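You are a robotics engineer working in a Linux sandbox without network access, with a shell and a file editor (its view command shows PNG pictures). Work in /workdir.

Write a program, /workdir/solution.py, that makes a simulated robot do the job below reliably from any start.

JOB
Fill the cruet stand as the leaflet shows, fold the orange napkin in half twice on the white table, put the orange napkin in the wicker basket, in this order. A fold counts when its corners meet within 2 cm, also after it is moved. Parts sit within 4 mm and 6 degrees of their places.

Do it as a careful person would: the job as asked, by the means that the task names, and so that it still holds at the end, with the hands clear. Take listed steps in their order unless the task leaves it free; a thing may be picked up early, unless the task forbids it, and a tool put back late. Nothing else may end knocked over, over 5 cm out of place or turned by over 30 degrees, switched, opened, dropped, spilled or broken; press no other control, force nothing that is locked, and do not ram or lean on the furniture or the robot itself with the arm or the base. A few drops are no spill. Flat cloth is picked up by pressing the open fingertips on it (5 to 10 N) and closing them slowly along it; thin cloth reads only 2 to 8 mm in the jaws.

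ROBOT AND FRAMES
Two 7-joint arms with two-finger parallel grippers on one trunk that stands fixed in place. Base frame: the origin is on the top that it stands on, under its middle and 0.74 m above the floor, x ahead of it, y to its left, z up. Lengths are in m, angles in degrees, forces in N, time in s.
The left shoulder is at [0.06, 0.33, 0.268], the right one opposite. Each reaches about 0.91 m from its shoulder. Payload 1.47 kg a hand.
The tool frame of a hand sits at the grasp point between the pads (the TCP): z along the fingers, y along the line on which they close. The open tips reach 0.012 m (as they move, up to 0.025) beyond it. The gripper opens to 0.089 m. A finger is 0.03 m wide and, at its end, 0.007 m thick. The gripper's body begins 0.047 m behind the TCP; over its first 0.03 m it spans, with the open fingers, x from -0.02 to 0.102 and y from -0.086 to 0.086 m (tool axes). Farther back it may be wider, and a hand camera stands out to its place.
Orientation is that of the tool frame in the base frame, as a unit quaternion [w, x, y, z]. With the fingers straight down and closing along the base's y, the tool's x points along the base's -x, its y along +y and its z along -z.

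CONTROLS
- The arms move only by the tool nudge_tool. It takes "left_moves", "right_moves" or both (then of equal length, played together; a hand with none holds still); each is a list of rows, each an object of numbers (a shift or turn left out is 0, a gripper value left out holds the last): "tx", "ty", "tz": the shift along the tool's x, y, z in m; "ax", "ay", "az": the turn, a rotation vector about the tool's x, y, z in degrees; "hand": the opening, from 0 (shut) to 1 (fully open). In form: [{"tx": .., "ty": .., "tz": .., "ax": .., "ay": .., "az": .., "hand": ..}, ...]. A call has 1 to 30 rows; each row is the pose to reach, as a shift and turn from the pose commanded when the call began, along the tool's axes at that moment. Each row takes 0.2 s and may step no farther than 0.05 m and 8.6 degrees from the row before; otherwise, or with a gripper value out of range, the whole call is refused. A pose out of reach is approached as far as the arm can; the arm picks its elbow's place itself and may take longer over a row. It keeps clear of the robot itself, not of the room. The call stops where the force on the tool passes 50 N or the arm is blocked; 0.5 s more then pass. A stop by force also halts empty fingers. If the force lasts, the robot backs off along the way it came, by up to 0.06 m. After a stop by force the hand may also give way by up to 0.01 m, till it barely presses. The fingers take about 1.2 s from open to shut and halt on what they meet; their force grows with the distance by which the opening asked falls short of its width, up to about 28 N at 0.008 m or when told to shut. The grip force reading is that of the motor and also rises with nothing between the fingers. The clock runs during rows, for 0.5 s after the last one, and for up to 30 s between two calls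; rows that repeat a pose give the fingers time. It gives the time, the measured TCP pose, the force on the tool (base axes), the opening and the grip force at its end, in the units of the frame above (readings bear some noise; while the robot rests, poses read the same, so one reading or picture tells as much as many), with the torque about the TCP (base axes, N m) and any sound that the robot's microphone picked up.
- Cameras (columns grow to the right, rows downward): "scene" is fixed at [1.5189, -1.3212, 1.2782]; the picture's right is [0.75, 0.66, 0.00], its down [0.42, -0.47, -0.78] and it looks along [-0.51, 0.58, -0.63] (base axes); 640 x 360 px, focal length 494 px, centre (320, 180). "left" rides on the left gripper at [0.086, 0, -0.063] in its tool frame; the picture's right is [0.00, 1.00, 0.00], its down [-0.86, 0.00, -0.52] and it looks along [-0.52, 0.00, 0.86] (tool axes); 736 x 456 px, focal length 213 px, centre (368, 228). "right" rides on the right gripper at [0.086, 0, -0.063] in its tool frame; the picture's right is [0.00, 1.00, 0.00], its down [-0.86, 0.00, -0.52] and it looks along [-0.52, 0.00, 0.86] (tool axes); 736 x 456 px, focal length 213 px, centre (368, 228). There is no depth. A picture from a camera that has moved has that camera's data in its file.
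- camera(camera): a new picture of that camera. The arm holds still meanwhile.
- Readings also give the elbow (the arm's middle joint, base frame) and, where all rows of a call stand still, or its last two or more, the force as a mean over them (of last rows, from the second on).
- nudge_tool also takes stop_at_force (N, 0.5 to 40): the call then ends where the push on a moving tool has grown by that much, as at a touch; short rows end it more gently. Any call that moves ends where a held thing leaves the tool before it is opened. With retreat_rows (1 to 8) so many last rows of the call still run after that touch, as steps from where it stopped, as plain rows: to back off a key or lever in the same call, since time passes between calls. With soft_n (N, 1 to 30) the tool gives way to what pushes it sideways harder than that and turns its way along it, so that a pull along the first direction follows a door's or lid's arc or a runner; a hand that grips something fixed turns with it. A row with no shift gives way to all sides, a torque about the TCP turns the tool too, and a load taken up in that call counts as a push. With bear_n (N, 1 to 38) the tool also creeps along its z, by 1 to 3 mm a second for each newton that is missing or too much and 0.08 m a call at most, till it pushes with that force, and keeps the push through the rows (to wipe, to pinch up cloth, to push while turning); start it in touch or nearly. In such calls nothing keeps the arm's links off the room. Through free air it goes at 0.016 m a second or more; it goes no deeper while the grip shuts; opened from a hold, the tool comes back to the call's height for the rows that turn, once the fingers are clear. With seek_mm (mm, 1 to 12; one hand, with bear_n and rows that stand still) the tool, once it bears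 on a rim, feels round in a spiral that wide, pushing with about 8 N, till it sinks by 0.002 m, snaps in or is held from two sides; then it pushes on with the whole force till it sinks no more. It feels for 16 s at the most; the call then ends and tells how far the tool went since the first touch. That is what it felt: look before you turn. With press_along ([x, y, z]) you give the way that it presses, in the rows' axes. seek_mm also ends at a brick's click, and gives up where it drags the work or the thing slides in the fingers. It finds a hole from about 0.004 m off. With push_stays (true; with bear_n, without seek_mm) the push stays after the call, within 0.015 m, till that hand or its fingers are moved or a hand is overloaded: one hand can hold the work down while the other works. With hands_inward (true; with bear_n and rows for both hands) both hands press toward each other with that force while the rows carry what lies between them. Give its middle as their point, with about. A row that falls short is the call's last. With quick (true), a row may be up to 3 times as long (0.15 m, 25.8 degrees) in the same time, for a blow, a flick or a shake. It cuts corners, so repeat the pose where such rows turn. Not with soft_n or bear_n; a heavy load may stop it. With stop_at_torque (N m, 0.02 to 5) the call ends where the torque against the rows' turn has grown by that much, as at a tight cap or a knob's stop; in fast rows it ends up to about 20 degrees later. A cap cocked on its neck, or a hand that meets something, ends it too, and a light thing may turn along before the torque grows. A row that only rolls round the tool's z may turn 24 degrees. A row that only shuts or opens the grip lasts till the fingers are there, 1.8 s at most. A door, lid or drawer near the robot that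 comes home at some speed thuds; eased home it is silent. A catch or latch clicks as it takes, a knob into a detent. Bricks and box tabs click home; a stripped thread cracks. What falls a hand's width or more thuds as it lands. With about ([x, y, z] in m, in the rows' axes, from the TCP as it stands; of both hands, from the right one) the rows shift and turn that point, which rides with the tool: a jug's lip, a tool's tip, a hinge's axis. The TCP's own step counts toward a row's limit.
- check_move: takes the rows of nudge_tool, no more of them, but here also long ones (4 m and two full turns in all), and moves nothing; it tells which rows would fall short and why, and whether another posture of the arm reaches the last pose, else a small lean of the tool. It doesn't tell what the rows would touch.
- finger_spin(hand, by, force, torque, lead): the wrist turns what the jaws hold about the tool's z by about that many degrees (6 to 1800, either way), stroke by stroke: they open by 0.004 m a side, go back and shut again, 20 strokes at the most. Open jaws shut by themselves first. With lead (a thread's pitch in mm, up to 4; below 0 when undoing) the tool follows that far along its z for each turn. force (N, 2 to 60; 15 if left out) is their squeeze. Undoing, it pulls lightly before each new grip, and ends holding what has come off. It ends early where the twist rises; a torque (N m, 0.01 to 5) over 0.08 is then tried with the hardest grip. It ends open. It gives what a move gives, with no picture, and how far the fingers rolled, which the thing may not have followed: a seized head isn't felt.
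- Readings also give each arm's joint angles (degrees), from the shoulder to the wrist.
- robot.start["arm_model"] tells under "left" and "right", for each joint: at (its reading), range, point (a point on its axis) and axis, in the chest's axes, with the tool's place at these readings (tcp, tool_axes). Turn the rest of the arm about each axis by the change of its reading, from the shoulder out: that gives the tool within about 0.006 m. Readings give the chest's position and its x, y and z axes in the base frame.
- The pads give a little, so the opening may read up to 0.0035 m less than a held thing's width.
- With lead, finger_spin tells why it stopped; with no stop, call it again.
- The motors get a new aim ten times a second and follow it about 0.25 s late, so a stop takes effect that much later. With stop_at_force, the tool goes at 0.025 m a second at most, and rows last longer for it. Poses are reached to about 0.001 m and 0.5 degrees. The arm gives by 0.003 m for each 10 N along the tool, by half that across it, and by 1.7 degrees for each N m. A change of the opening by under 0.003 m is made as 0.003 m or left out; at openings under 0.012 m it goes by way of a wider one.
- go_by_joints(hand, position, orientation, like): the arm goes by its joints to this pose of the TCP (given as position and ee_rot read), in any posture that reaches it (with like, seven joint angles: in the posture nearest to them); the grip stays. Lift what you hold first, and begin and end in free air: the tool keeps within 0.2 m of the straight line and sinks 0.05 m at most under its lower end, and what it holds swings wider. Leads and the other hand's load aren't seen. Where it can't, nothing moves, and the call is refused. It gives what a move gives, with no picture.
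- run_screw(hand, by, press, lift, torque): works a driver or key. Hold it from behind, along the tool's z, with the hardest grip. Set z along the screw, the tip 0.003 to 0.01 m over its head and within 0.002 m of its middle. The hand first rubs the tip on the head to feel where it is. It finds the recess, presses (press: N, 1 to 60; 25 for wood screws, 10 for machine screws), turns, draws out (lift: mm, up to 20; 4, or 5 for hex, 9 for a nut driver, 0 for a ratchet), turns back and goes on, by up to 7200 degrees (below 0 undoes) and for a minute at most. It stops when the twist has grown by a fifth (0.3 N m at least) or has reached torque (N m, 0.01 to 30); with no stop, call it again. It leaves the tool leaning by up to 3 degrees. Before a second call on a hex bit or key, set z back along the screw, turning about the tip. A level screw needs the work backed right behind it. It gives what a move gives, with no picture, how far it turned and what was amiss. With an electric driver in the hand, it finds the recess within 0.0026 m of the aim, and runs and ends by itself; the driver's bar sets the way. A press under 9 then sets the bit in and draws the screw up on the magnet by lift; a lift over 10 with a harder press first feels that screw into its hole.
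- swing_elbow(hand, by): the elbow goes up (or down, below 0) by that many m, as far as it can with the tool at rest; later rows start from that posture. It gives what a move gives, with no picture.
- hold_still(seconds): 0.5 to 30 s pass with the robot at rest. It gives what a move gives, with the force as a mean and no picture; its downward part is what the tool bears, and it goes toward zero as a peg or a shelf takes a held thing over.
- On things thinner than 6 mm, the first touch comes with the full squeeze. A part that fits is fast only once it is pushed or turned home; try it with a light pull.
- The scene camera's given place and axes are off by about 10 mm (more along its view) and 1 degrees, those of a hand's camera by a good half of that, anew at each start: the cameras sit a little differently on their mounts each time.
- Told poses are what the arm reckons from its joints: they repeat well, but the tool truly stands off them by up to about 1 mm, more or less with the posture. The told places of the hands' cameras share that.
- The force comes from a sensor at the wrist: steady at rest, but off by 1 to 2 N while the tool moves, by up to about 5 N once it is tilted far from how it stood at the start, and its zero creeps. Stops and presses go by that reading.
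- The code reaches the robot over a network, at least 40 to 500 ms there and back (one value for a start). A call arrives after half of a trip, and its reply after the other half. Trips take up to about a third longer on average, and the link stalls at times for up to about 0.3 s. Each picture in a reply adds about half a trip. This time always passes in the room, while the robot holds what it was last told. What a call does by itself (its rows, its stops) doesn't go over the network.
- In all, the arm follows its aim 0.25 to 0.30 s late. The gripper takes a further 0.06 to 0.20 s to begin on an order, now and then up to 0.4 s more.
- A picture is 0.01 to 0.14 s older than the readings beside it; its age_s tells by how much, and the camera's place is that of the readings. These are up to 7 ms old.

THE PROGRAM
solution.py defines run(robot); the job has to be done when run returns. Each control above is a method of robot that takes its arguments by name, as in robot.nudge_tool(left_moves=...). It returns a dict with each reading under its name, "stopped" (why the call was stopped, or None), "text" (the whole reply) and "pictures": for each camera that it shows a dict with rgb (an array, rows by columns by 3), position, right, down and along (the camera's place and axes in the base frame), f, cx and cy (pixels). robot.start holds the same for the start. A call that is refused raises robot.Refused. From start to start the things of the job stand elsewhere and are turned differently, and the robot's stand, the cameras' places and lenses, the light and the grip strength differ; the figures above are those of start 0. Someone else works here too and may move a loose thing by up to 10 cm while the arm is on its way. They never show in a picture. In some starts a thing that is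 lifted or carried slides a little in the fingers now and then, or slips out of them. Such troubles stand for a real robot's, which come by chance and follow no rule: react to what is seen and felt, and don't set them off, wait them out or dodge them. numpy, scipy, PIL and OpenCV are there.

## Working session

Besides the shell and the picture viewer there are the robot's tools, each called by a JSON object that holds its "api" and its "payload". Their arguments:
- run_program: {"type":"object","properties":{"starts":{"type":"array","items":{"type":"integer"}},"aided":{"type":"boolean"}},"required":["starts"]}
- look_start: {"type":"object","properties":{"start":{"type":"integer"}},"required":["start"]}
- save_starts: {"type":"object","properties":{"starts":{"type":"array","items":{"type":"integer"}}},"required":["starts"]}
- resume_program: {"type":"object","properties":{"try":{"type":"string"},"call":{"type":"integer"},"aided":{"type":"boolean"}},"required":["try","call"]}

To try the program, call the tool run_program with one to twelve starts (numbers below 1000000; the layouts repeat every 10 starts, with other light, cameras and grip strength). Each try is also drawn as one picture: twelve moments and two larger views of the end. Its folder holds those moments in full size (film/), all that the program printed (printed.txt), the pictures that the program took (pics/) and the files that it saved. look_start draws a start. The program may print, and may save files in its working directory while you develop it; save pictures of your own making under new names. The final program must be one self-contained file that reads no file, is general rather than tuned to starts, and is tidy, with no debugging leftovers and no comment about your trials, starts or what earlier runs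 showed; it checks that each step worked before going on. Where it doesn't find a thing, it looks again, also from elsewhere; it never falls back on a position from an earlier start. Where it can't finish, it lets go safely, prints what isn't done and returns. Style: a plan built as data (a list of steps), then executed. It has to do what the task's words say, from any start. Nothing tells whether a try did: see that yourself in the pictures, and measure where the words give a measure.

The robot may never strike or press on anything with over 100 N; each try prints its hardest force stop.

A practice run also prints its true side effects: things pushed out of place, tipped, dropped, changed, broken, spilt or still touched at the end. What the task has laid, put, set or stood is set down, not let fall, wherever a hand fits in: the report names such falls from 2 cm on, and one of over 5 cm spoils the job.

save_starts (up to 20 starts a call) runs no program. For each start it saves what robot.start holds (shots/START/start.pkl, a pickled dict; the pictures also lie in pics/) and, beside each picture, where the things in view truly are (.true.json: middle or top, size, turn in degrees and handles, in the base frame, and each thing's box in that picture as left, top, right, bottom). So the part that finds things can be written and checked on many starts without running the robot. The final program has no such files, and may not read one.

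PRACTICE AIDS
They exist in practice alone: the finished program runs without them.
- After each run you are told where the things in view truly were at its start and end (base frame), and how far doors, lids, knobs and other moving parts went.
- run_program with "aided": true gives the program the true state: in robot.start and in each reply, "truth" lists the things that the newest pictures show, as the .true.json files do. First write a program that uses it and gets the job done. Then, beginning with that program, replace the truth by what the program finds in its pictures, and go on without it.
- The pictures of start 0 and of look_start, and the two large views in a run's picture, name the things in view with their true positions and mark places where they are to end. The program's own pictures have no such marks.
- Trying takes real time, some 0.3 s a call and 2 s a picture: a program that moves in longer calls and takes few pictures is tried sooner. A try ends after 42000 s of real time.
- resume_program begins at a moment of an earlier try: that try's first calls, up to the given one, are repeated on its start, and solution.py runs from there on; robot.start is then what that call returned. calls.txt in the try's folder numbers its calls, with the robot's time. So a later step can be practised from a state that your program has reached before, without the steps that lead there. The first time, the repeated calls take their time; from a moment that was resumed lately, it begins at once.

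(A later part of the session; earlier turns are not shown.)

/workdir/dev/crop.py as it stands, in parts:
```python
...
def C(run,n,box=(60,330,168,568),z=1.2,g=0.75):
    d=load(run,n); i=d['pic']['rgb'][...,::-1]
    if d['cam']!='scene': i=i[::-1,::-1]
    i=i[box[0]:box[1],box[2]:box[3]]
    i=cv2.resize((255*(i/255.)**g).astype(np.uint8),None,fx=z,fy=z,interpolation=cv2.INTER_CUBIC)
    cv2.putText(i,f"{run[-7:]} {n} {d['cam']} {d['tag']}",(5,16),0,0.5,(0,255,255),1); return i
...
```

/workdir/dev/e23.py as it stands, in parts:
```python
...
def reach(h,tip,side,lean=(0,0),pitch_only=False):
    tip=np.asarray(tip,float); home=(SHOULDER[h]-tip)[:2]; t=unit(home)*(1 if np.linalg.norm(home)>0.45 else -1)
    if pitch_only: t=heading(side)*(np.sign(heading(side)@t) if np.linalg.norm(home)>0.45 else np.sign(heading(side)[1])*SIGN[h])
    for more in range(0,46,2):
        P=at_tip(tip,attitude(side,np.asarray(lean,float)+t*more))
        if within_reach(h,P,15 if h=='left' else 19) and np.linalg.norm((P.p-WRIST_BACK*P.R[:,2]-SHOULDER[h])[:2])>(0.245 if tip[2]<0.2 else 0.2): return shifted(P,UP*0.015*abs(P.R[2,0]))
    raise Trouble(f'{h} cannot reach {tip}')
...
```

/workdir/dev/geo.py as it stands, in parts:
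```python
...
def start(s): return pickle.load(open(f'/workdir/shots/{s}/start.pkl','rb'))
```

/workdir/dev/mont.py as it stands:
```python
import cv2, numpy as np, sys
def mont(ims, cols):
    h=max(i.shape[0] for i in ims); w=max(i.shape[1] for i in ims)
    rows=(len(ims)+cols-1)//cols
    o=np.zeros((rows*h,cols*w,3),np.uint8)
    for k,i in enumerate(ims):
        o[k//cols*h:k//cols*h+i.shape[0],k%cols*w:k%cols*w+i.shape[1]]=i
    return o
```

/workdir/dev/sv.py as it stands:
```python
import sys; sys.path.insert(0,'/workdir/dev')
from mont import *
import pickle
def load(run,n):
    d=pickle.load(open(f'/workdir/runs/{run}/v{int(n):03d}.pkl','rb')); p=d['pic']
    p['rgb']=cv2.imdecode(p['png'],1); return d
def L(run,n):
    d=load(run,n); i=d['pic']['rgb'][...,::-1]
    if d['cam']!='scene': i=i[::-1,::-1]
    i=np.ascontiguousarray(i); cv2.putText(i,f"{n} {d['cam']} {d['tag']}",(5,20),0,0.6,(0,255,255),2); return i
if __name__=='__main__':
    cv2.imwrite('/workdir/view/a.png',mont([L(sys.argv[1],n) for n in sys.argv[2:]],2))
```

View /workdir/view/a.png

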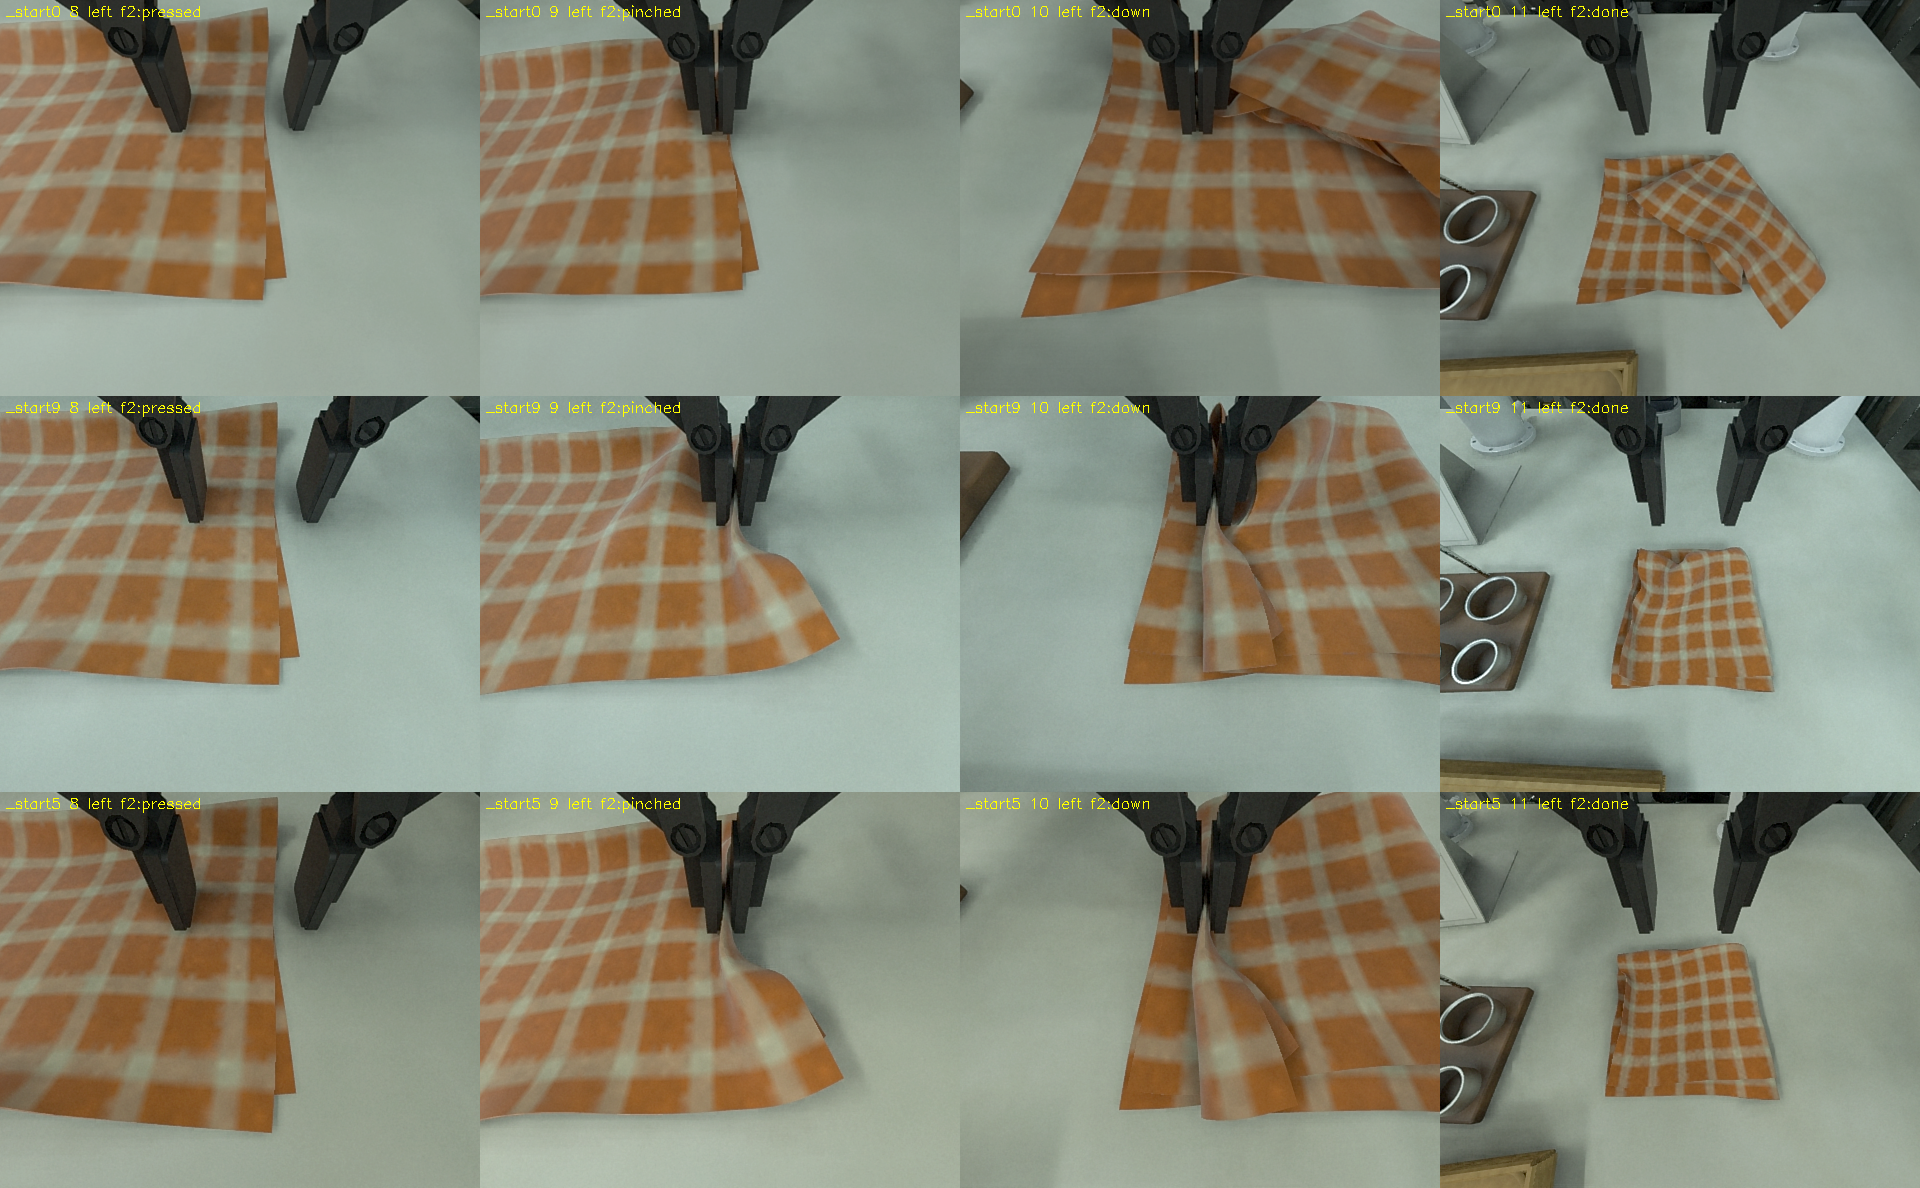

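```bash
cd /workdir
cat dev/fitgeo.py dev/geo.py; cat dev/e5.py; ls runs/007_start2 | head -80 | tr '\n' ' '
```

```text
import sys; sys.path.insert(0,'/workdir/dev')
from geo import *
from mont import *
from scipy.spatial.transform import Rotation as Rot
from scipy.optimize import least_squares
from scipy.ndimage import map_coordinates, gaussian_filter
pics=[pickle.load(open(f'/workdir/runs/006_start0/st{i}_right.pkl','rb'))['pic'] for i in range(7)]
pics+=[pickle.load(open(f'/workdir/runs/003_start0/a{i}.pkl','rb'))['pic'] for i in (1,6,7)]
G=[gaussian_filter(p['rgb'].astype(float).mean(2),0.7) for p in pics]
names='x y yaw tx ty tz rx ry rz k1 df bx bs br bz sx ss sr sz th hx hy'.split()
x0=np.array([0.485,-0.145,0,0,0,0,0,0,0,0,0, -0.022,0.072,0.0255,0.032, 0.044,0.055,0.019,0.032,0.012,0.068,0.11])
def cam(p,x,k):
    A=np.stack([p['right'],p['down'],p['along']],1); e=x[22+6*k:28+6*k]
    return p['position']+A@x[3:6]+e[:3],Rot.from_rotvec(e[3:]).as_matrix()@A@Rot.from_rotvec(x[6:9]).as_matrix()
def pr(p,x,k,P):
    c,A=cam(p,x,k); d=(P-c)@A; n=d[:,:2]/d[:,2:]
    n=n*(1+x[9]*(n**2).sum(1,keepdims=True))
    return n*p['f']*(1+x[10])+[p['cx']-.5,p['cy']-.5]
def model(x,c,da=0):
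    bx,bs,br,bz,sx,ss,sr,sz,th,hx,hy=x[11:22]; P=[];K=[]
    a=np.linspace(0,2*np.pi,32,endpoint=False)+da
    for cx,cy,r,z in [(bx,i*bs,br,bz) for i in(-1,0,1)]+[(sx,i*ss,sr,sz) for i in(-1.5,-.5,.5,1.5)]:
        P.append(np.stack([cx+r*np.cos(a),cy+r*np.sin(a),z+0*a],1)); K+=[0]*32
    t=np.linspace(-.9,.9,24)+da; cl=c[:2]-[0.485,-0.145]
    for n,d,hn,hd in [((1,0),(0,1),hx,hy),((0,1),(-1,0),hy,hx),((-1,0),(0,-1),hx,hy),((0,-1),(1,0),hy,hx)]:
        z=0 if cl@n>0.068*abs(n[0])+0.11*abs(n[1]) else th
        P.append(np.c_[np.array(n)*hn+np.outer(t*hd,d),z+0*t]); K+=[1]*24
    P=np.vstack(P); R=Rot.from_rotvec([0,0,x[2]]).as_matrix()
    return P@R.T+[x[0],x[1],0],np.array(K)
def measure(x,k,w):
    p=pics[k]; P,K=model(x,p['position']); uv=pr(p,x,k,P); t=pr(p,x,k,model(x,p['position'],1e-3)[0])-uv
    t/=np.linalg.norm(t,axis=1,keepdims=True); n=np.c_[-t[:,1],t[:,0]]
    s=np.arange(-w,w+.01,.25); Q=uv[:,None]+s[None,:,None]*n[:,None]
    I=lambda o: map_coordinates(G[k],[(Q+o*n[:,None])[...,1],(Q+o*n[:,None])[...,0]],order=1)
    d=np.linalg.norm(P-p['position'],axis=1).mean(); hw=0.003*213/d
    ridge=np.minimum(I(0)-I(hw),I(0)-I(-hw))*0.5+0.5*(I(0)-0.5*(I(hw)+I(-hw))); edge=I(.7)-I(-.7)
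    S=np.where(K[:,None]==0,ridge,edge); j=S.argmax(1); ok=(S.max(1)>12)&(j>0)&(j<len(s)-1)
    return uv+s[j][:,None]*n,n,ok
x=np.r_[x0,np.zeros(6*len(pics))]
for free_lens in (False,True):
  for w in (7,5,3,2,2,1.5):
    M=[measure(x,k,w) for k in range(len(pics))]
    def res(x):
        r=[(((pr(p,x,k,model(x,p['position'])[0])-m[0])*m[1]).sum(1))[m[2]] for k,(p,m) in enumerate(zip(pics,M))]
        return np.concatenate(r+[x[22:]/np.tile([3e-4]*3+[1.5e-3]*3,len(pics))*1.0,x[9:11]*(1 if free_lens else 1e5)])
    o=least_squares(res,x,loss='soft_l1',f_scale=.4,x_scale=1e-3,max_nfev=10); x=o.x
  r=res(x); print('rms',np.median(abs(r))*1.48,len(r)); print({n:round(float(v),4) for n,v in zip(names,x)}); print(np.round(x[22:].reshape(-1,6)*1000,1))
  if not free_lens: np.save('/workdir/dev/he0.npy',x[3:9])
ims=[]
for k in (2,5):
    uv=pr(pics[k],x,k,model(x,pics[k]['position'])[0]); i=cv2.resize(pics[k]['rgb'][...,::-1],None,fx=4,fy=4,interpolation=cv2.INTER_CUBIC)
    for q in (uv+.5)*4: cv2.circle(i,tuple(int(v) for v in q),1,(0,0,255),-1)
    c=(uv.mean(0)*4).astype(int); ims.append(i[max(0,c[1]-250):c[1]+250,c[0]-520:c[0]+520][::-1,::-1])
cv2.imwrite('/workdir/view/a.png',mont(ims,1))
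import numpy as np, cv2, pickle, json
def proj(p,P):
    d=np.asarray(P,float)-p['position']; z=d@p['along']
    return np.stack([p['cx']+p['f']*(d@p['right'])/z,p['cy']+p['f']*(d@p['down'])/z],-1)
def ray(p,uv):
    uv=np.asarray(uv,float)
    return (uv[...,0:1]-p['cx'])/p['f']*p['right']+(uv[...,1:2]-p['cy'])/p['f']*p['down']+p['along']
def onplane(p,uv,z=0):
    r=ray(p,uv); return p['position']+r*((z-p['position'][2])/r[...,2:3])
def warp(p,o,u,v,W,H,res):
    xs,ys=np.meshgrid((np.arange(W)+.5)*res,(np.arange(H)+.5)*res)
    P=np.asarray(o)+xs[...,None]*np.asarray(u)+ys[...,None]*np.asarray(v)
    uv=proj(p,P).astype(np.float32)-0.5
    return cv2.remap(p['rgb'],uv[...,0],uv[...,1],cv2.INTER_CUBIC)
def truth(s):
    d={}
    for c in ['scene','left','right']:
        for t in json.load(open(f'/workdir/shots/{s}/pics/000_{c}.true.json'))['things']: d[t['name']]=t
    return d
def start(s): return pickle.load(open(f'/workdir/shots/{s}/start.pkl','rb'))
ORDER=[('table oil bottle',BOTTLE),('green sauce bottle',BOTTLE),('table vinegar bottle',BOTTLE),('table salt shaker',SHAKER),('table pepper shaker',SHAKER),('table paprika shaker',SHAKER),('toothpick holder',CUP)]
def run(robot):
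    A=Arms(robot); _note(robot.start); h='right'
    def pic(s,c=h): tag(s); A.call('camera',camera=c)
    def tr(n): t=TRUTH[n]; return np.array(t['centre']),t['tilt']
    A.follow([{k:Pose(np.r_[A.pose(k).p[:2],0.36],A.pose(k).R) for k in HANDS}])
    c=tr('cruet stand')[0][:2]
    A.move(h,Pose(np.array([0.5,A.pose(h).p[1],0.36]),A.pose(h).R))
    A.move('left',Pose(np.array([0.36,0.36,0.36]),A.pose('left').R)) if A.pose('left').p[1]<0.25 and 0 else None
    A.move('left',*A.arc('left',at_tip([0.40,c[1]+0.45,0.25],attitude(90))))
    A.raise_elbow(h); A.raise_elbow('left')
    for side,d in ((90,0),(0,0.03),(-90,0)):
        A.move(h,*A.arc(h,at_tip([*(c+heading(side)*d),0.2],attitude(side,-heading(side)*20))))
        pic(f'stand{side}')
    m=np.mean([tr(n)[0][:2] for n,_ in ORDER],0)
    A.move(h,*A.arc(h,at_tip([m[0],m[1]-0.07,0.19],attitude(-90,(-20,0))))); pic('tray-90')
    A.move(h,*A.arc(h,at_tip([m[0]+0.04,m[1],0.2],attitude(0,(-25,0))))); pic('tray0')
    pic('left','left')
    for i,(n,K) in enumerate(ORDER):
      try:
        for attempt in range(3):
            p=tr(n)[0]; foot=np.array([p[0],p[1],p[2]-K.height/2])
            side=bearing(foot-SHOULDER[h])
            for th in range(0,40,2):
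                R=attitude(side,-heading(side)*th); G=Pose(foot+UP*K.grasp-PAD*R[:,2],R)
                if within_reach(h,G) and within_reach(h,shifted(G,UP*0.06)): break
            now=A.pose(h); top=0.19 if K is BOTTLE or i==3 else 0.14
            op=0.05 if K is BOTTLE else 0.056
            A.move(h,Pose(np.r_[now.p[:2],max(now.p[2],top)],now.R),Pose(np.r_[G.p[:2],top],R),shifted(G,UP*0.055),opening=op) if K is not BOTTLE else A.move(h,Pose(np.r_[now.p[:2],max(now.p[2],top)],now.R),Pose(np.r_[G.p[:2],0.18],R),opening=op)
            A.raise_elbow(h)
            pic(n+':hover'); q=tr(n)[0]
            if np.linalg.norm(q-p)>0.003: print(n,'moved at hover',p,q); continue
            A.move(h,G,step=0.02); pic(n+':around'); q=tr(n)[0]
            if np.linalg.norm(q-p)>0.003: print(n,'moved at around',p,q); A.move(h,shifted(G,UP*0.07)); continue
            break
        A.grip([h],0.0); G=A.pose(h); pic(n+':shut')
        rel=lambda: (np.round(A.pose(h).R.T@(tr(n)[0]-A.pose(h).p)*1000,1),tr(n)[1])
        r0=rel(); log('rel',r0,'lean',th)
        A.move(h,shifted(G,UP*0.045),step=0.015); pic(n+':lifted'); r1=rel()
        S=TRUTH['cruet stand']; Rs=spin(S['yaw']-90); ring=np.r_[S['centre'][:2],0]+Rs@[RINGS[i][0],RINGS[i][1],0]
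        turn=spin(S['yaw']-90-side); off=G.p-foot
        def hold(f,t=1): return Pose(np.asarray(f)+turn@off,turn@G.R)
        z=0.05
        vy=tr('table vinegar bottle')[0][1] if i<2 else foot[1]
        A.move(h,hold([min(foot[0],0.72),max(vy,foot[1])+0.075,z]),hold([ring[0]+(0.07 if i>2 else 0.04),max(ring[1],vy+0.075) if i<2 else ring[1],z]),hold([*ring[:2],0.042]),step=0.025)
        pic(n+':over'); r2=rel()
        if np.linalg.norm(tr('cruet stand')[0][:2]-S['centre'][:2])>0.002: print('stand moved',tr('cruet stand'))
        now=A.pose(h); f=tr(n)[0]-UP*K.height/2; fix=np.r_[ring[:2]-f[:2],0]
        A.move(h,shifted(now,fix)); now=A.pose(h)
        t=A.move(h,shifted(now,UP*(0.008-f[2])),stop_at_force=4,step=0.01)
        pic(n+':in'); r3=rel()
        A.grip([h],K.grasp_width+0.014)
        A.move(h,shifted(A.pose(h),UP*0.06),step=0.02); pic(n+':left')
        e=np.round((tr(n)[0]-ring-UP*(K.height/2+0.012))*1000,1)
        log(n,'rel',r0,r1,r2,r3,'end',e,tr(n)[1])
        if max(np.abs(r[0]-r0[0]).max() for r in (r1,r2,r3))>2.5 or np.abs(e).max()>3: print(n[:14],*[(r[0].tolist(),r[1]) for r in (r0,r1,r2,r3)],'end',e,tr(n)[1])
      except Trouble as e:
        A.call('hold_still',seconds=1.5); pic('trouble'); pic('trouble','scene'); print(n,'TROUBLE',e,tr(n),A.pose(h).p); return
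calls.txt film film.png log.txt pics printed.txt solution.py v000.pkl v001.pkl v002.pkl v003.pkl v004.pkl v005.pkl v006.pkl v007.pkl v008.pkl v009.pkl v010.pkl v011.pkl v012.pkl v013.pkl v014.pkl v015.pkl v016.pkl v017.pkl v018.pkl v019.pkl v020.pkl v021.pkl v022.pkl v023.pkl v024.pkl v025.pkl v026.pkl v027.pkl v028.pkl v029.pkl v030.pkl v031.pkl v032.pkl v033.pkl v034.pkl v035.pkl v036.pkl v037.pkl v038.pkl v039.pkl v040.pkl v041.pkl v042.pkl v043.pkl v044.pkl v045.pkl v046.pkl v047.pkl v048.pkl v049.pkl v050.pkl v051.pkl v052.pkl v053.pkl v054.pkl 
```

```bash
cd /workdir && cat dev/crop.py dev/tags.py; python - <<'EOF'
import pickle,glob
for f in sorted(glob.glob('runs/007_start2/v*.pkl')):
    v=pickle.load(open(f,'rb')); print(f[-8:-4],v['cam'],v['tag'],v['st']['right_position'],end=' | ')
EOF
```

```text
import sys; sys.path.insert(0,'/workdir/dev')
from sv import *
def C(run,n,box=(60,330,168,568),z=1.2,g=0.75):
    d=load(run,n); i=d['pic']['rgb'][...,::-1]
    if d['cam']!='scene': i=i[::-1,::-1]
    i=i[box[0]:box[1],box[2]:box[3]]
    i=cv2.resize((255*(i/255.)**g).astype(np.uint8),None,fx=z,fy=z,interpolation=cv2.INTER_CUBIC)
    cv2.putText(i,f"{run[-7:]} {n} {d['cam']} {d['tag']}",(5,16),0,0.5,(0,255,255),1); return i
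def find(run,tag,cam):
    for l in open(f'/workdir/runs/{run}/log.txt'):
        w=l.split()
        if len(w)>4 and w[1]=='pic' and w[3]==cam and ' '.join(w[4:])==tag: yield int(w[2][1:])
import sys; sys.path.insert(0,'/workdir/dev')
from crop import *
# usage: tags.py cols zoom box run:tag:cam ...
cols=int(sys.argv[1]); z=float(sys.argv[2]); box=tuple(map(int,sys.argv[3].split(','))); ims=[]
for a in sys.argv[4:]:
    runs,tags,cams=a.split('/')
    for r in runs.split(',')[1:]:
        run=runs.split(',')[0]+'_start'+r
        for t in tags.split(','):
            for c in cams.split(','):
                for n in find(run,t,{'l':'left','r':'right','s':'scene'}[c]): ims.append(C(run,n,box,z))
cv2.imwrite('/workdir/view/a.png',mont(ims,cols))
v000 right stand90 [0.4849, -0.2576, 0.2226] | v001 right stand0 [0.5062, -0.2489, 0.2237] | v002 right stand-90 [0.4862, -0.2406, 0.2241] | v003 right tray-90 [0.632, -0.5542, 0.2136] | v004 right tray0 [0.6708, -0.4835, 0.2222] | v005 left left [0.6708, -0.4835, 0.2222] | v006 right table oil bottle:hover [0.6387, -0.4415, 0.1801] | v007 right table oil bottle:around [0.6394, -0.44, 0.1182] | v008 right table oil bottle:shut [0.6391, -0.44, 0.1191] | v009 right table oil bottle:lifted [0.6394, -0.4398, 0.1638] | v010 right table oil bottle:over [0.4621, -0.3205, 0.1574] | v011 right table oil bottle:in [0.4633, -0.3214, 0.1291] | v012 right table oil bottle:left [0.463, -0.3214, 0.1893] | v013 right green sauce bottle:hover [0.7296, -0.4349, 0.1811] | v014 right green sauce bottle:around [0.7283, -0.436, 0.1173] | v015 right green sauce bottle:shut [0.7286, -0.436, 0.1179] | v016 right green sauce bottle:lifted [0.7289, -0.4359, 0.1633] | v017 right green sauce bottle:over [0.4615, -0.2493, 0.156] | v018 right green sauce bottle:in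 [0.4607, -0.2496, 0.1278] | v019 right green sauce bottle:left [0.461, -0.249, 0.1884] | v020 right table vinegar bottle:hover [0.5482, -0.4469, 0.1798] | v021 right table vinegar bottle:around [0.5491, -0.4458, 0.1189] | v022 right table vinegar bottle:shut [0.5492, -0.4458, 0.1192] | v023 right table vinegar bottle:lifted [0.5492, -0.4452, 0.164] | v024 right table vinegar bottle:over [0.4617, -0.177, 0.1565] | v025 right table vinegar bottle:in [0.4601, -0.1779, 0.1289] | v026 right table vinegar bottle:left [0.4589, -0.1778, 0.189] | v027 right table salt shaker:hover [0.6077, -0.5178, 0.1167] | v028 right table salt shaker:around [0.608, -0.5181, 0.0615] | v029 right table salt shaker:shut [0.6078, -0.5179, 0.0617] | v030 right table salt shaker:lifted [0.6089, -0.5181, 0.1074] | v031 right table salt shaker:over [0.5284, -0.3321, 0.0991] | v032 right table salt shaker:in [0.5297, -0.3322, 0.0905] | v033 right table salt shaker:left [0.5294, -0.3324, 0.1499] | v034 right table pepper shaker:hover [0.7479, -0.5093, 0.1176] | v035 right table pepper shaker:around [0.7475, -0.5108, 0.0638] | v036 right table pepper shaker:shut [0.7477, -0.5091, 0.0639] | v037 right table pepper shaker:lifted [0.7475, -0.5105, 0.1075] | v038 right table pepper shaker:over [0.5267, -0.2752, 0.1004] | v039 right table pepper shaker:in [0.5273, -0.2762, 0.0739] | v040 right table pepper shaker:left [0.5261, -0.2759, 0.1339] | v041 right table paprika shaker:hover [0.5386, -0.5211, 0.1166] | v042 right table paprika shaker:around [0.5378, -0.5212, 0.0619] | v043 right table paprika shaker:shut [0.5377, -0.5211, 0.0621] | v044 right table paprika shaker:lifted [0.5373, -0.5208, 0.1074] | v045 right table paprika shaker:over [0.5273, -0.2204, 0.0987] | v046 right table paprika shaker:in [0.5265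, -0.2209, 0.0721] | v047 right table paprika shaker:left [0.5259, -0.221, 0.1324] | v048 right toothpick holder:hover [0.6787, -0.5138, 0.1116] | v049 right toothpick holder:around [0.6787, -0.5138, 0.0561] | v050 right toothpick holder:shut [0.6779, -0.5136, 0.056] | v051 right toothpick holder:lifted [0.6787, -0.5135, 0.1009] | v052 right toothpick holder:over [0.526, -0.1641, 0.0943] | v053 right toothpick holder:in [0.5271, -0.1644, 0.0662] | v054 right toothpick holder:left [0.5268, -0.1641, 0.126] | 
```

```bash
cd /workdir && python - <<'EOF'
import sys; sys.path.insert(0,'dev')
from crop import *
ims=[C('007_start2',n,(0,456,0,736),0.66,1) for n in (0,1,2,3,4,5,6,7,10,27,31,54)]
cv2.imwrite('view/a.png',mont(ims,3))
EOF
```

```text
(no output)
```

View /workdir/view/a.png

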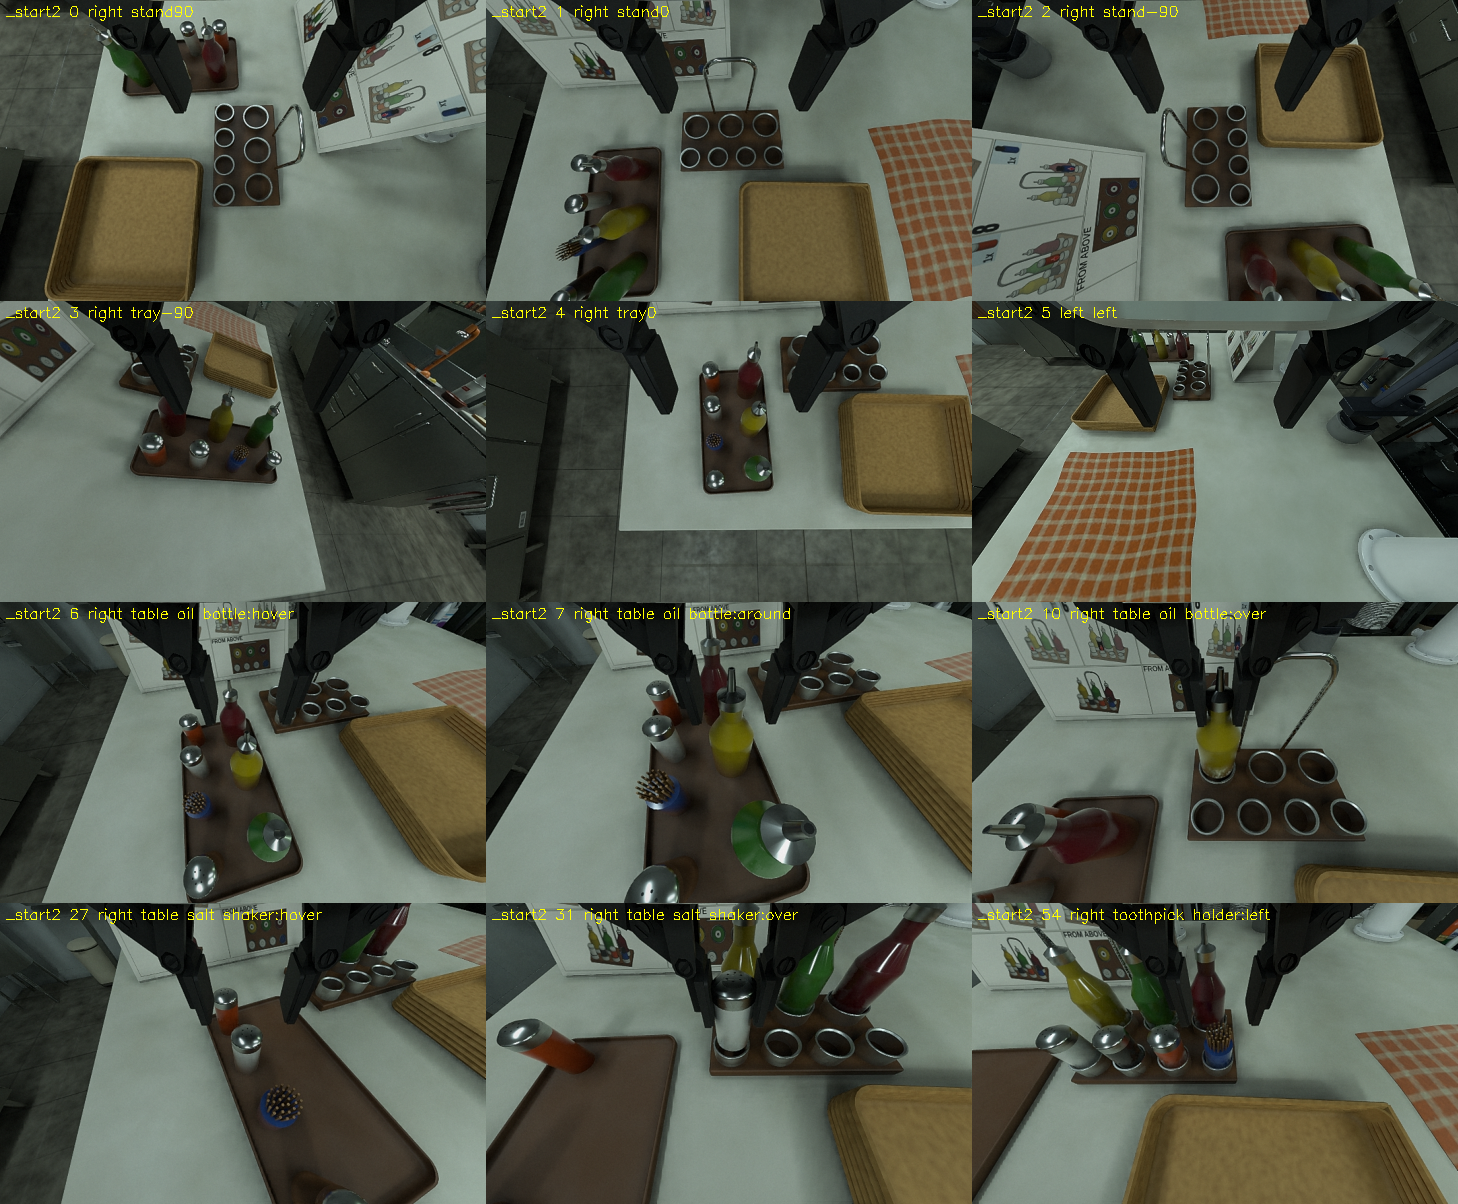

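```bash
cd /workdir && python - <<'EOF'
import sys; sys.path.insert(0,'dev')
from geo import *
from mont import mont
ims=[]
for s in (0,3,5,13,17,28):
    S=start(s)
    for c in ('scene','left','right'):
        i=S['pictures'][c]['rgb'][...,::-1]
        if c!='scene': i=i[::-1,::-1]
        ims.append(cv2.resize(i,(500,290),interpolation=cv2.INTER_AREA))
cv2.imwrite('view/b.png',mont(ims,3))
EOF
```

```text
(no output)
```

View /workdir/view/b.png

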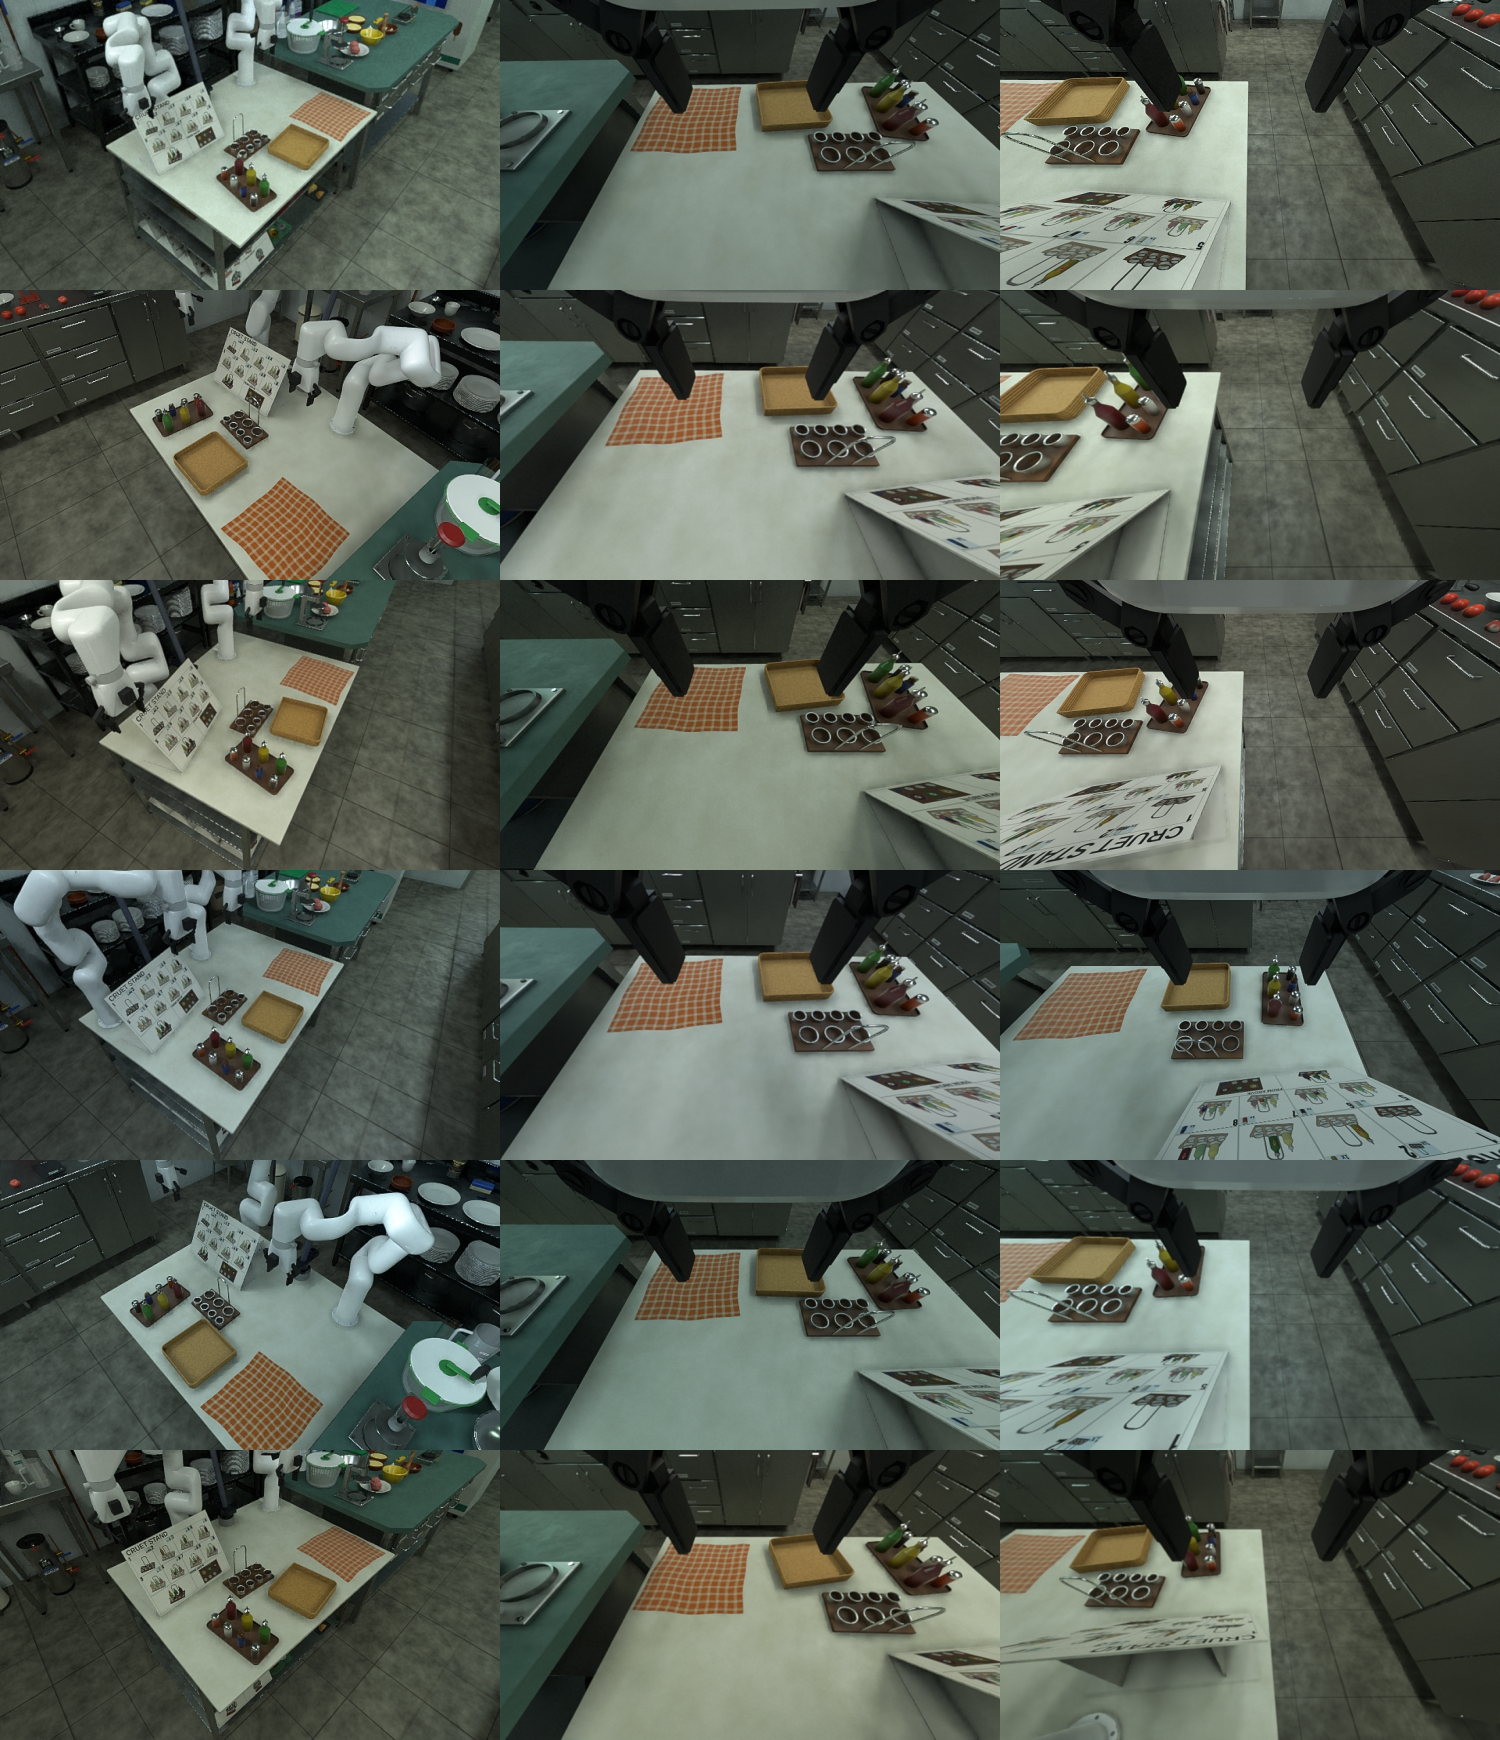

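```bash
cd /workdir && grep -h " rel " runs/007_start*/log.txt | sed 's/array//g; s/table //; s/  */ /g' | cut -c1-170 | awk 'NR<=40'; cat runs/007_start1/printed.txt | cut -c1-400; grep -B7 -A3 "left the tool" runs/007_start3/log.txt | cut -c1-260
```

```text
oil bottle rel (([-0.2, -0.4, 51.1]), 0) (([-0.5, -0.1, 51. ]), 0) (([ 0. , -0.4, 51.3]), 0) (([-0.5, 0.3, 51.1]), 0) end [-0.4 -0. 2. ] 0
oil bottle rel (([-0.5, -0.2, 50.9]), 0) (([-1.2, -0.3, 51.2]), 0) (([-0.4, 0.5, 51.1]), 0) (([-0.9, 0. , 51.1]), 1) end [-0.4 1. 2. ] 0
green sauce bottle rel (([-2.2, -0.1, 50.5]), 0) (([-0.8, -0.2, 50.4]), 0) (([-1.3, -0.4, 50.1]), 0) (([-1.6, -0.3, 50.3]), 0) end [-0.4 0. 2. ] 0
vinegar bottle rel (([-0.6, -0.8, 51.3]), 0) (([-0.6, -0.1, 50.5]), 0) (([ 0.2, -0.1, 50.5]), 0) (([-0.7, -0.4, 51.4]), 1) end [-1.4 1. 2. ] 0
salt shaker rel (([ 0. , 0.2, 24.2]), 0) (([ 0.5, 0.1, 23.8]), 0) (([ 0.1, 0.5, 23.9]), 0) (([ 0.1, 0.1, 24.1]), 0) end [ 0.6 -0. 2. ] 0
pepper shaker rel (([-0.3, 0.7, 24.9]), 0) (([ 0.5, -0.1, 23.2]), 0) (([ 0.3, -0.1, 24.2]), 0) (([-0.1, 0.1, 24.6]), 0) end [0.6 0. 2. ] 0
paprika shaker rel (([ 0.4, 0. , 24.6]), 0) (([-0.1, -0.1, 24.3]), 0) (([ 0.6, 0.4, 24.4]), 0) (([ 0.2, 0. , 24.6]), 0) end [ 0.6 -0. 2. ] 0
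toothpick holder rel (([-0.1, -0.5, 18.4]), 0) (([-0.1, -0.1, 18.3]), 0) (([ 0.2, 0.6, 18.1]), 0) (([ 0.2, 0.3, 18.2]), 0) end [ 0.6 -0. 2. ] 0
oil bottle rel (([ 0.1, 0.2, 51.1]), 1) (([ 0.9, 0.2, 49.8]), 1) (([ 0.1, 0.7, 51.4]), 1) (([ 0. , -0.2, 50.1]), 1) end [ 0.3 -0.6 2. ] 0
green sauce bottle rel (([ 0.5, -0.1, 49.9]), 0) (([ 0.2, -0. , 50.3]), 0) (([ 0.8, 0.1, 50. ]), 0) (([ 0.5, -0.3, 49.8]), 0) end [-0.4 0.4 2. ] 0
vinegar bottle rel (([-0.5, -0.7, 51.2]), 0) (([-0.3, -0.1, 51. ]), 0) (([ 0.2, 0.1, 51.5]), 0) (([-1.2, 0.2, 50.9]), 0) end [-1.1 -0.6 2. ] 0
salt shaker rel (([-0.2, -0.8, 24.7]), 0) (([-0.1, -0.1, 25.4]), 0) (([-0.5, -0.1, 25.1]), 0) (([ 0.1, -0.1, 25.5]), 0) end [-0.9 -0.8 2. ] 0
pepper shaker rel (([-0.7, -0.4, 26.9]), 0) (([-1.4, -0.7, 27.5]), 0) (([-0.7, -0.2, 27.4]), 0) (([-1.3, -0.3, 26.9]), 0) end [0.1 0.3 2. ] 0
paprika shaker rel (([ 0.3, -0.2, 25.1]), 0) (([ 0.7, -0. , 25.4]), 0) (([ 0.7, -0.3, 24.7]), 0) (([ 0.5, -0.8, 25.1]), 0) end [0.1 0.3 2. ] 0
toothpick holder rel (([-0.1, -0.6, 19. ]), 0) (([-0.9, -0.2, 18.9]), 0) (([-1. , -0.1, 19.3]), 0) (([-0.1, -0.4, 19.2]), 0) end [1.1 0.3 2. ] 0
oil bottle rel (([-0.3, -0.3, 49.9]), 0) (([ 0.6, -0.1, 49.2]), 0) (([-0.1, 0.4, 50.1]), 0) (([-0.7, -0.3, 49.9]), 1) end [-0.7 0.4 2. ] 0
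oil bottle rel (([-0.3, 0.8, 49.9]), 0) (([-0.5, 0.2, 50. ]), 0) (([ 0.2, -0.2, 52.4]), 0) (([-0.1, 0.3, 52.4]), 0) end [-0.4 -1. 2. ] 0
green sauce bottle rel (([-0.3, 0.4, 50.1]), 0) (([-0.4, 0.3, 49.8]), 0) (([-0.3, -0.2, 49.5]), 0) (([-0.3, 0.2, 49.9]), 0) end [0.6 0. 2. ] 0
vinegar bottle rel (([-0.4, -0.1, 50.2]), 0) (([-1. , 0.6, 50.8]), 0) (([-0.7, 0.4, 50.5]), 0) (([-0.5, -0.3, 50.3]), 0) end [0.6 0. 2. ] 0
salt shaker rel (([-0.1, 0.4, 24.9]), 0) (([-0.4, 0.7, 24.8]), 0) (([-0.3, 0.5, 25.3]), 0) (([ 0.1, 0.3, 25. ]), 0) end [0.6 0. 2. ] 0
pepper shaker rel (([-1. , -0.3, 24.7]), 0) (([-0. , 0. , 24.7]), 0) (([-0.2, 0.4, 24.8]), 0) (([ 0.1, -0.4, 24.7]), 0) end [0.6 0. 2. ] 0
paprika shaker rel (([-0.4, 0.7, 24.6]), 0) (([-0.7, 0.5, 24.7]), 0) (([-0.6, 0.2, 24. ]), 0) (([ 0. , 0.1, 24.2]), 0) end [0.6 0. 2. ] 0
toothpick holder rel (([ 0.3, -0.1, 19.3]), 0) (([ 0.3, 0.4, 19.8]), 0) (([ 0.8, 0.1, 19.3]), 0) (([ 0.9, 0.5, 19.2]), 0) end [ 0.6 -0. 2. ] 0
oil bottle rel (([-0.2, 0.5, 51.2]), 0) (([-0. , 0.5, 49.8]), 1) (([-0.2, 0.7, 50.4]), 1) (([-0.8, -0.3, 51.3]), 1) end [-2.1 0.6 2. ] 0
green sauce bottle rel (([-4.9, 0.4, 52.6]), 0) (([-4.7, 0.6, 52. ]), 0) (([-5. , 0.1, 51.8]), 1) (([-5.6, 0.4, 52.9]), 1) end [-0.4 -0.4 2. ] 0
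vinegar bottle rel (([-0. , 0.4, 50.8]), 0) (([-0.3, 0.6, 51.4]), 0) (([ 0.3, 0.6, 51. ]), 0) (([-0.2, -0.4, 51.1]), 1) end [-0.7 -0.4 2. ] 0
salt shaker rel (([-0.4, -0.6, 25.4]), 0) (([-0.5, -0. , 24.7]), 0) (([-0.5, -0.7, 26. ]), 0) (([-0.6, -0.3, 25.1]), 0) end [ 0.1 -0.3 2. ] 0
pepper shaker rel (([-4.4, -0.7, 26.5]), 0) (([-3.6, 0.5, 26.2]), 0) (([-3.4, -0.4, 26.4]), 0) (([-4. , -0.5, 26.6]), 0) end [0.1 0.7 2. ] 0
paprika shaker rel (([-0.1, -0.5, 25.4]), 0) (([-0.1, 0.1, 25.5]), 0) (([-0.4, 0.1, 24.9]), 0) (([-0.9, -0. , 25.2]), 0) end [0.1 0.7 2. ] 0
toothpick holder rel (([ 0. , -0.3, 17.6]), 0) (([ 0.4, -0.3, 17.2]), 0) (([-0.3, -0.7, 18.1]), 0) (([ 0.3, -0.1, 17.7]), 0) end [ 1.1 -0.2 2. ] 0
green sauce bottle TROUBLE stopped in row 3 (right hand): the held thing left the tool; the commanded pose is now the measured one (array([ 0.775, -0.269,  0.068]), 0) [ 0.7728 -0.2647  0.1636]
35 61.8 nudge_  R4 [0.7543, -0.1746, 0.1196] F[0.0, 0.0, 0.1] o0.0503 g0.1 J[2.5, 53.0, 18.6, 59.2, -16.7, 63.9, 7.1]  
## green sauce bottle:around
36 pic v014 right green sauce bottle:around
37 63.6 nudge_  R1 [0.7542, -0.1744, 0.119] F[0.1, -0.1, 0.3] o0.0211 g28.0 J[2.6, 53.0, 18.5, 59.4, -16.7, 63.7, 7.5]  
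## green sauce bottle:shut
38 pic v015 right green sauce bottle:shut
rel (array([-4.5, -0.4, 50.8]), 0) lean 6
39 65.0 nudge_  R3 [0.7542, -0.1741, 0.1643] F[-0.2, -0.1, -0.1] o0.0 g13.5 J[3.2, 51.2, 18.7, 54.9, -15.8, 69.6, 6.7] stopped in row 3 (right hand): the held thing left the tool; the commanded pose is now the measured one 
40 67.1 hold_s {'seconds': 1.5}  
## trouble
41 pic v016 right trouble
```

```bash
cd /workdir && python - <<'EOF'
import sys; sys.path.insert(0,'dev')
from crop import *
ims=[C('007_start4',n,(60,360,268,468),2.0,0.8) for n in (7,14,21,28,35,42,49)]+[C('007_start16',n,(60,360,268,468),2.0,0.8) for n in (10,31,38,45,52)]
cv2.imwrite('view/a.png',mont([i[40:560,40:360] for i in ims],6))
EOF
```

```text
(no output)
```

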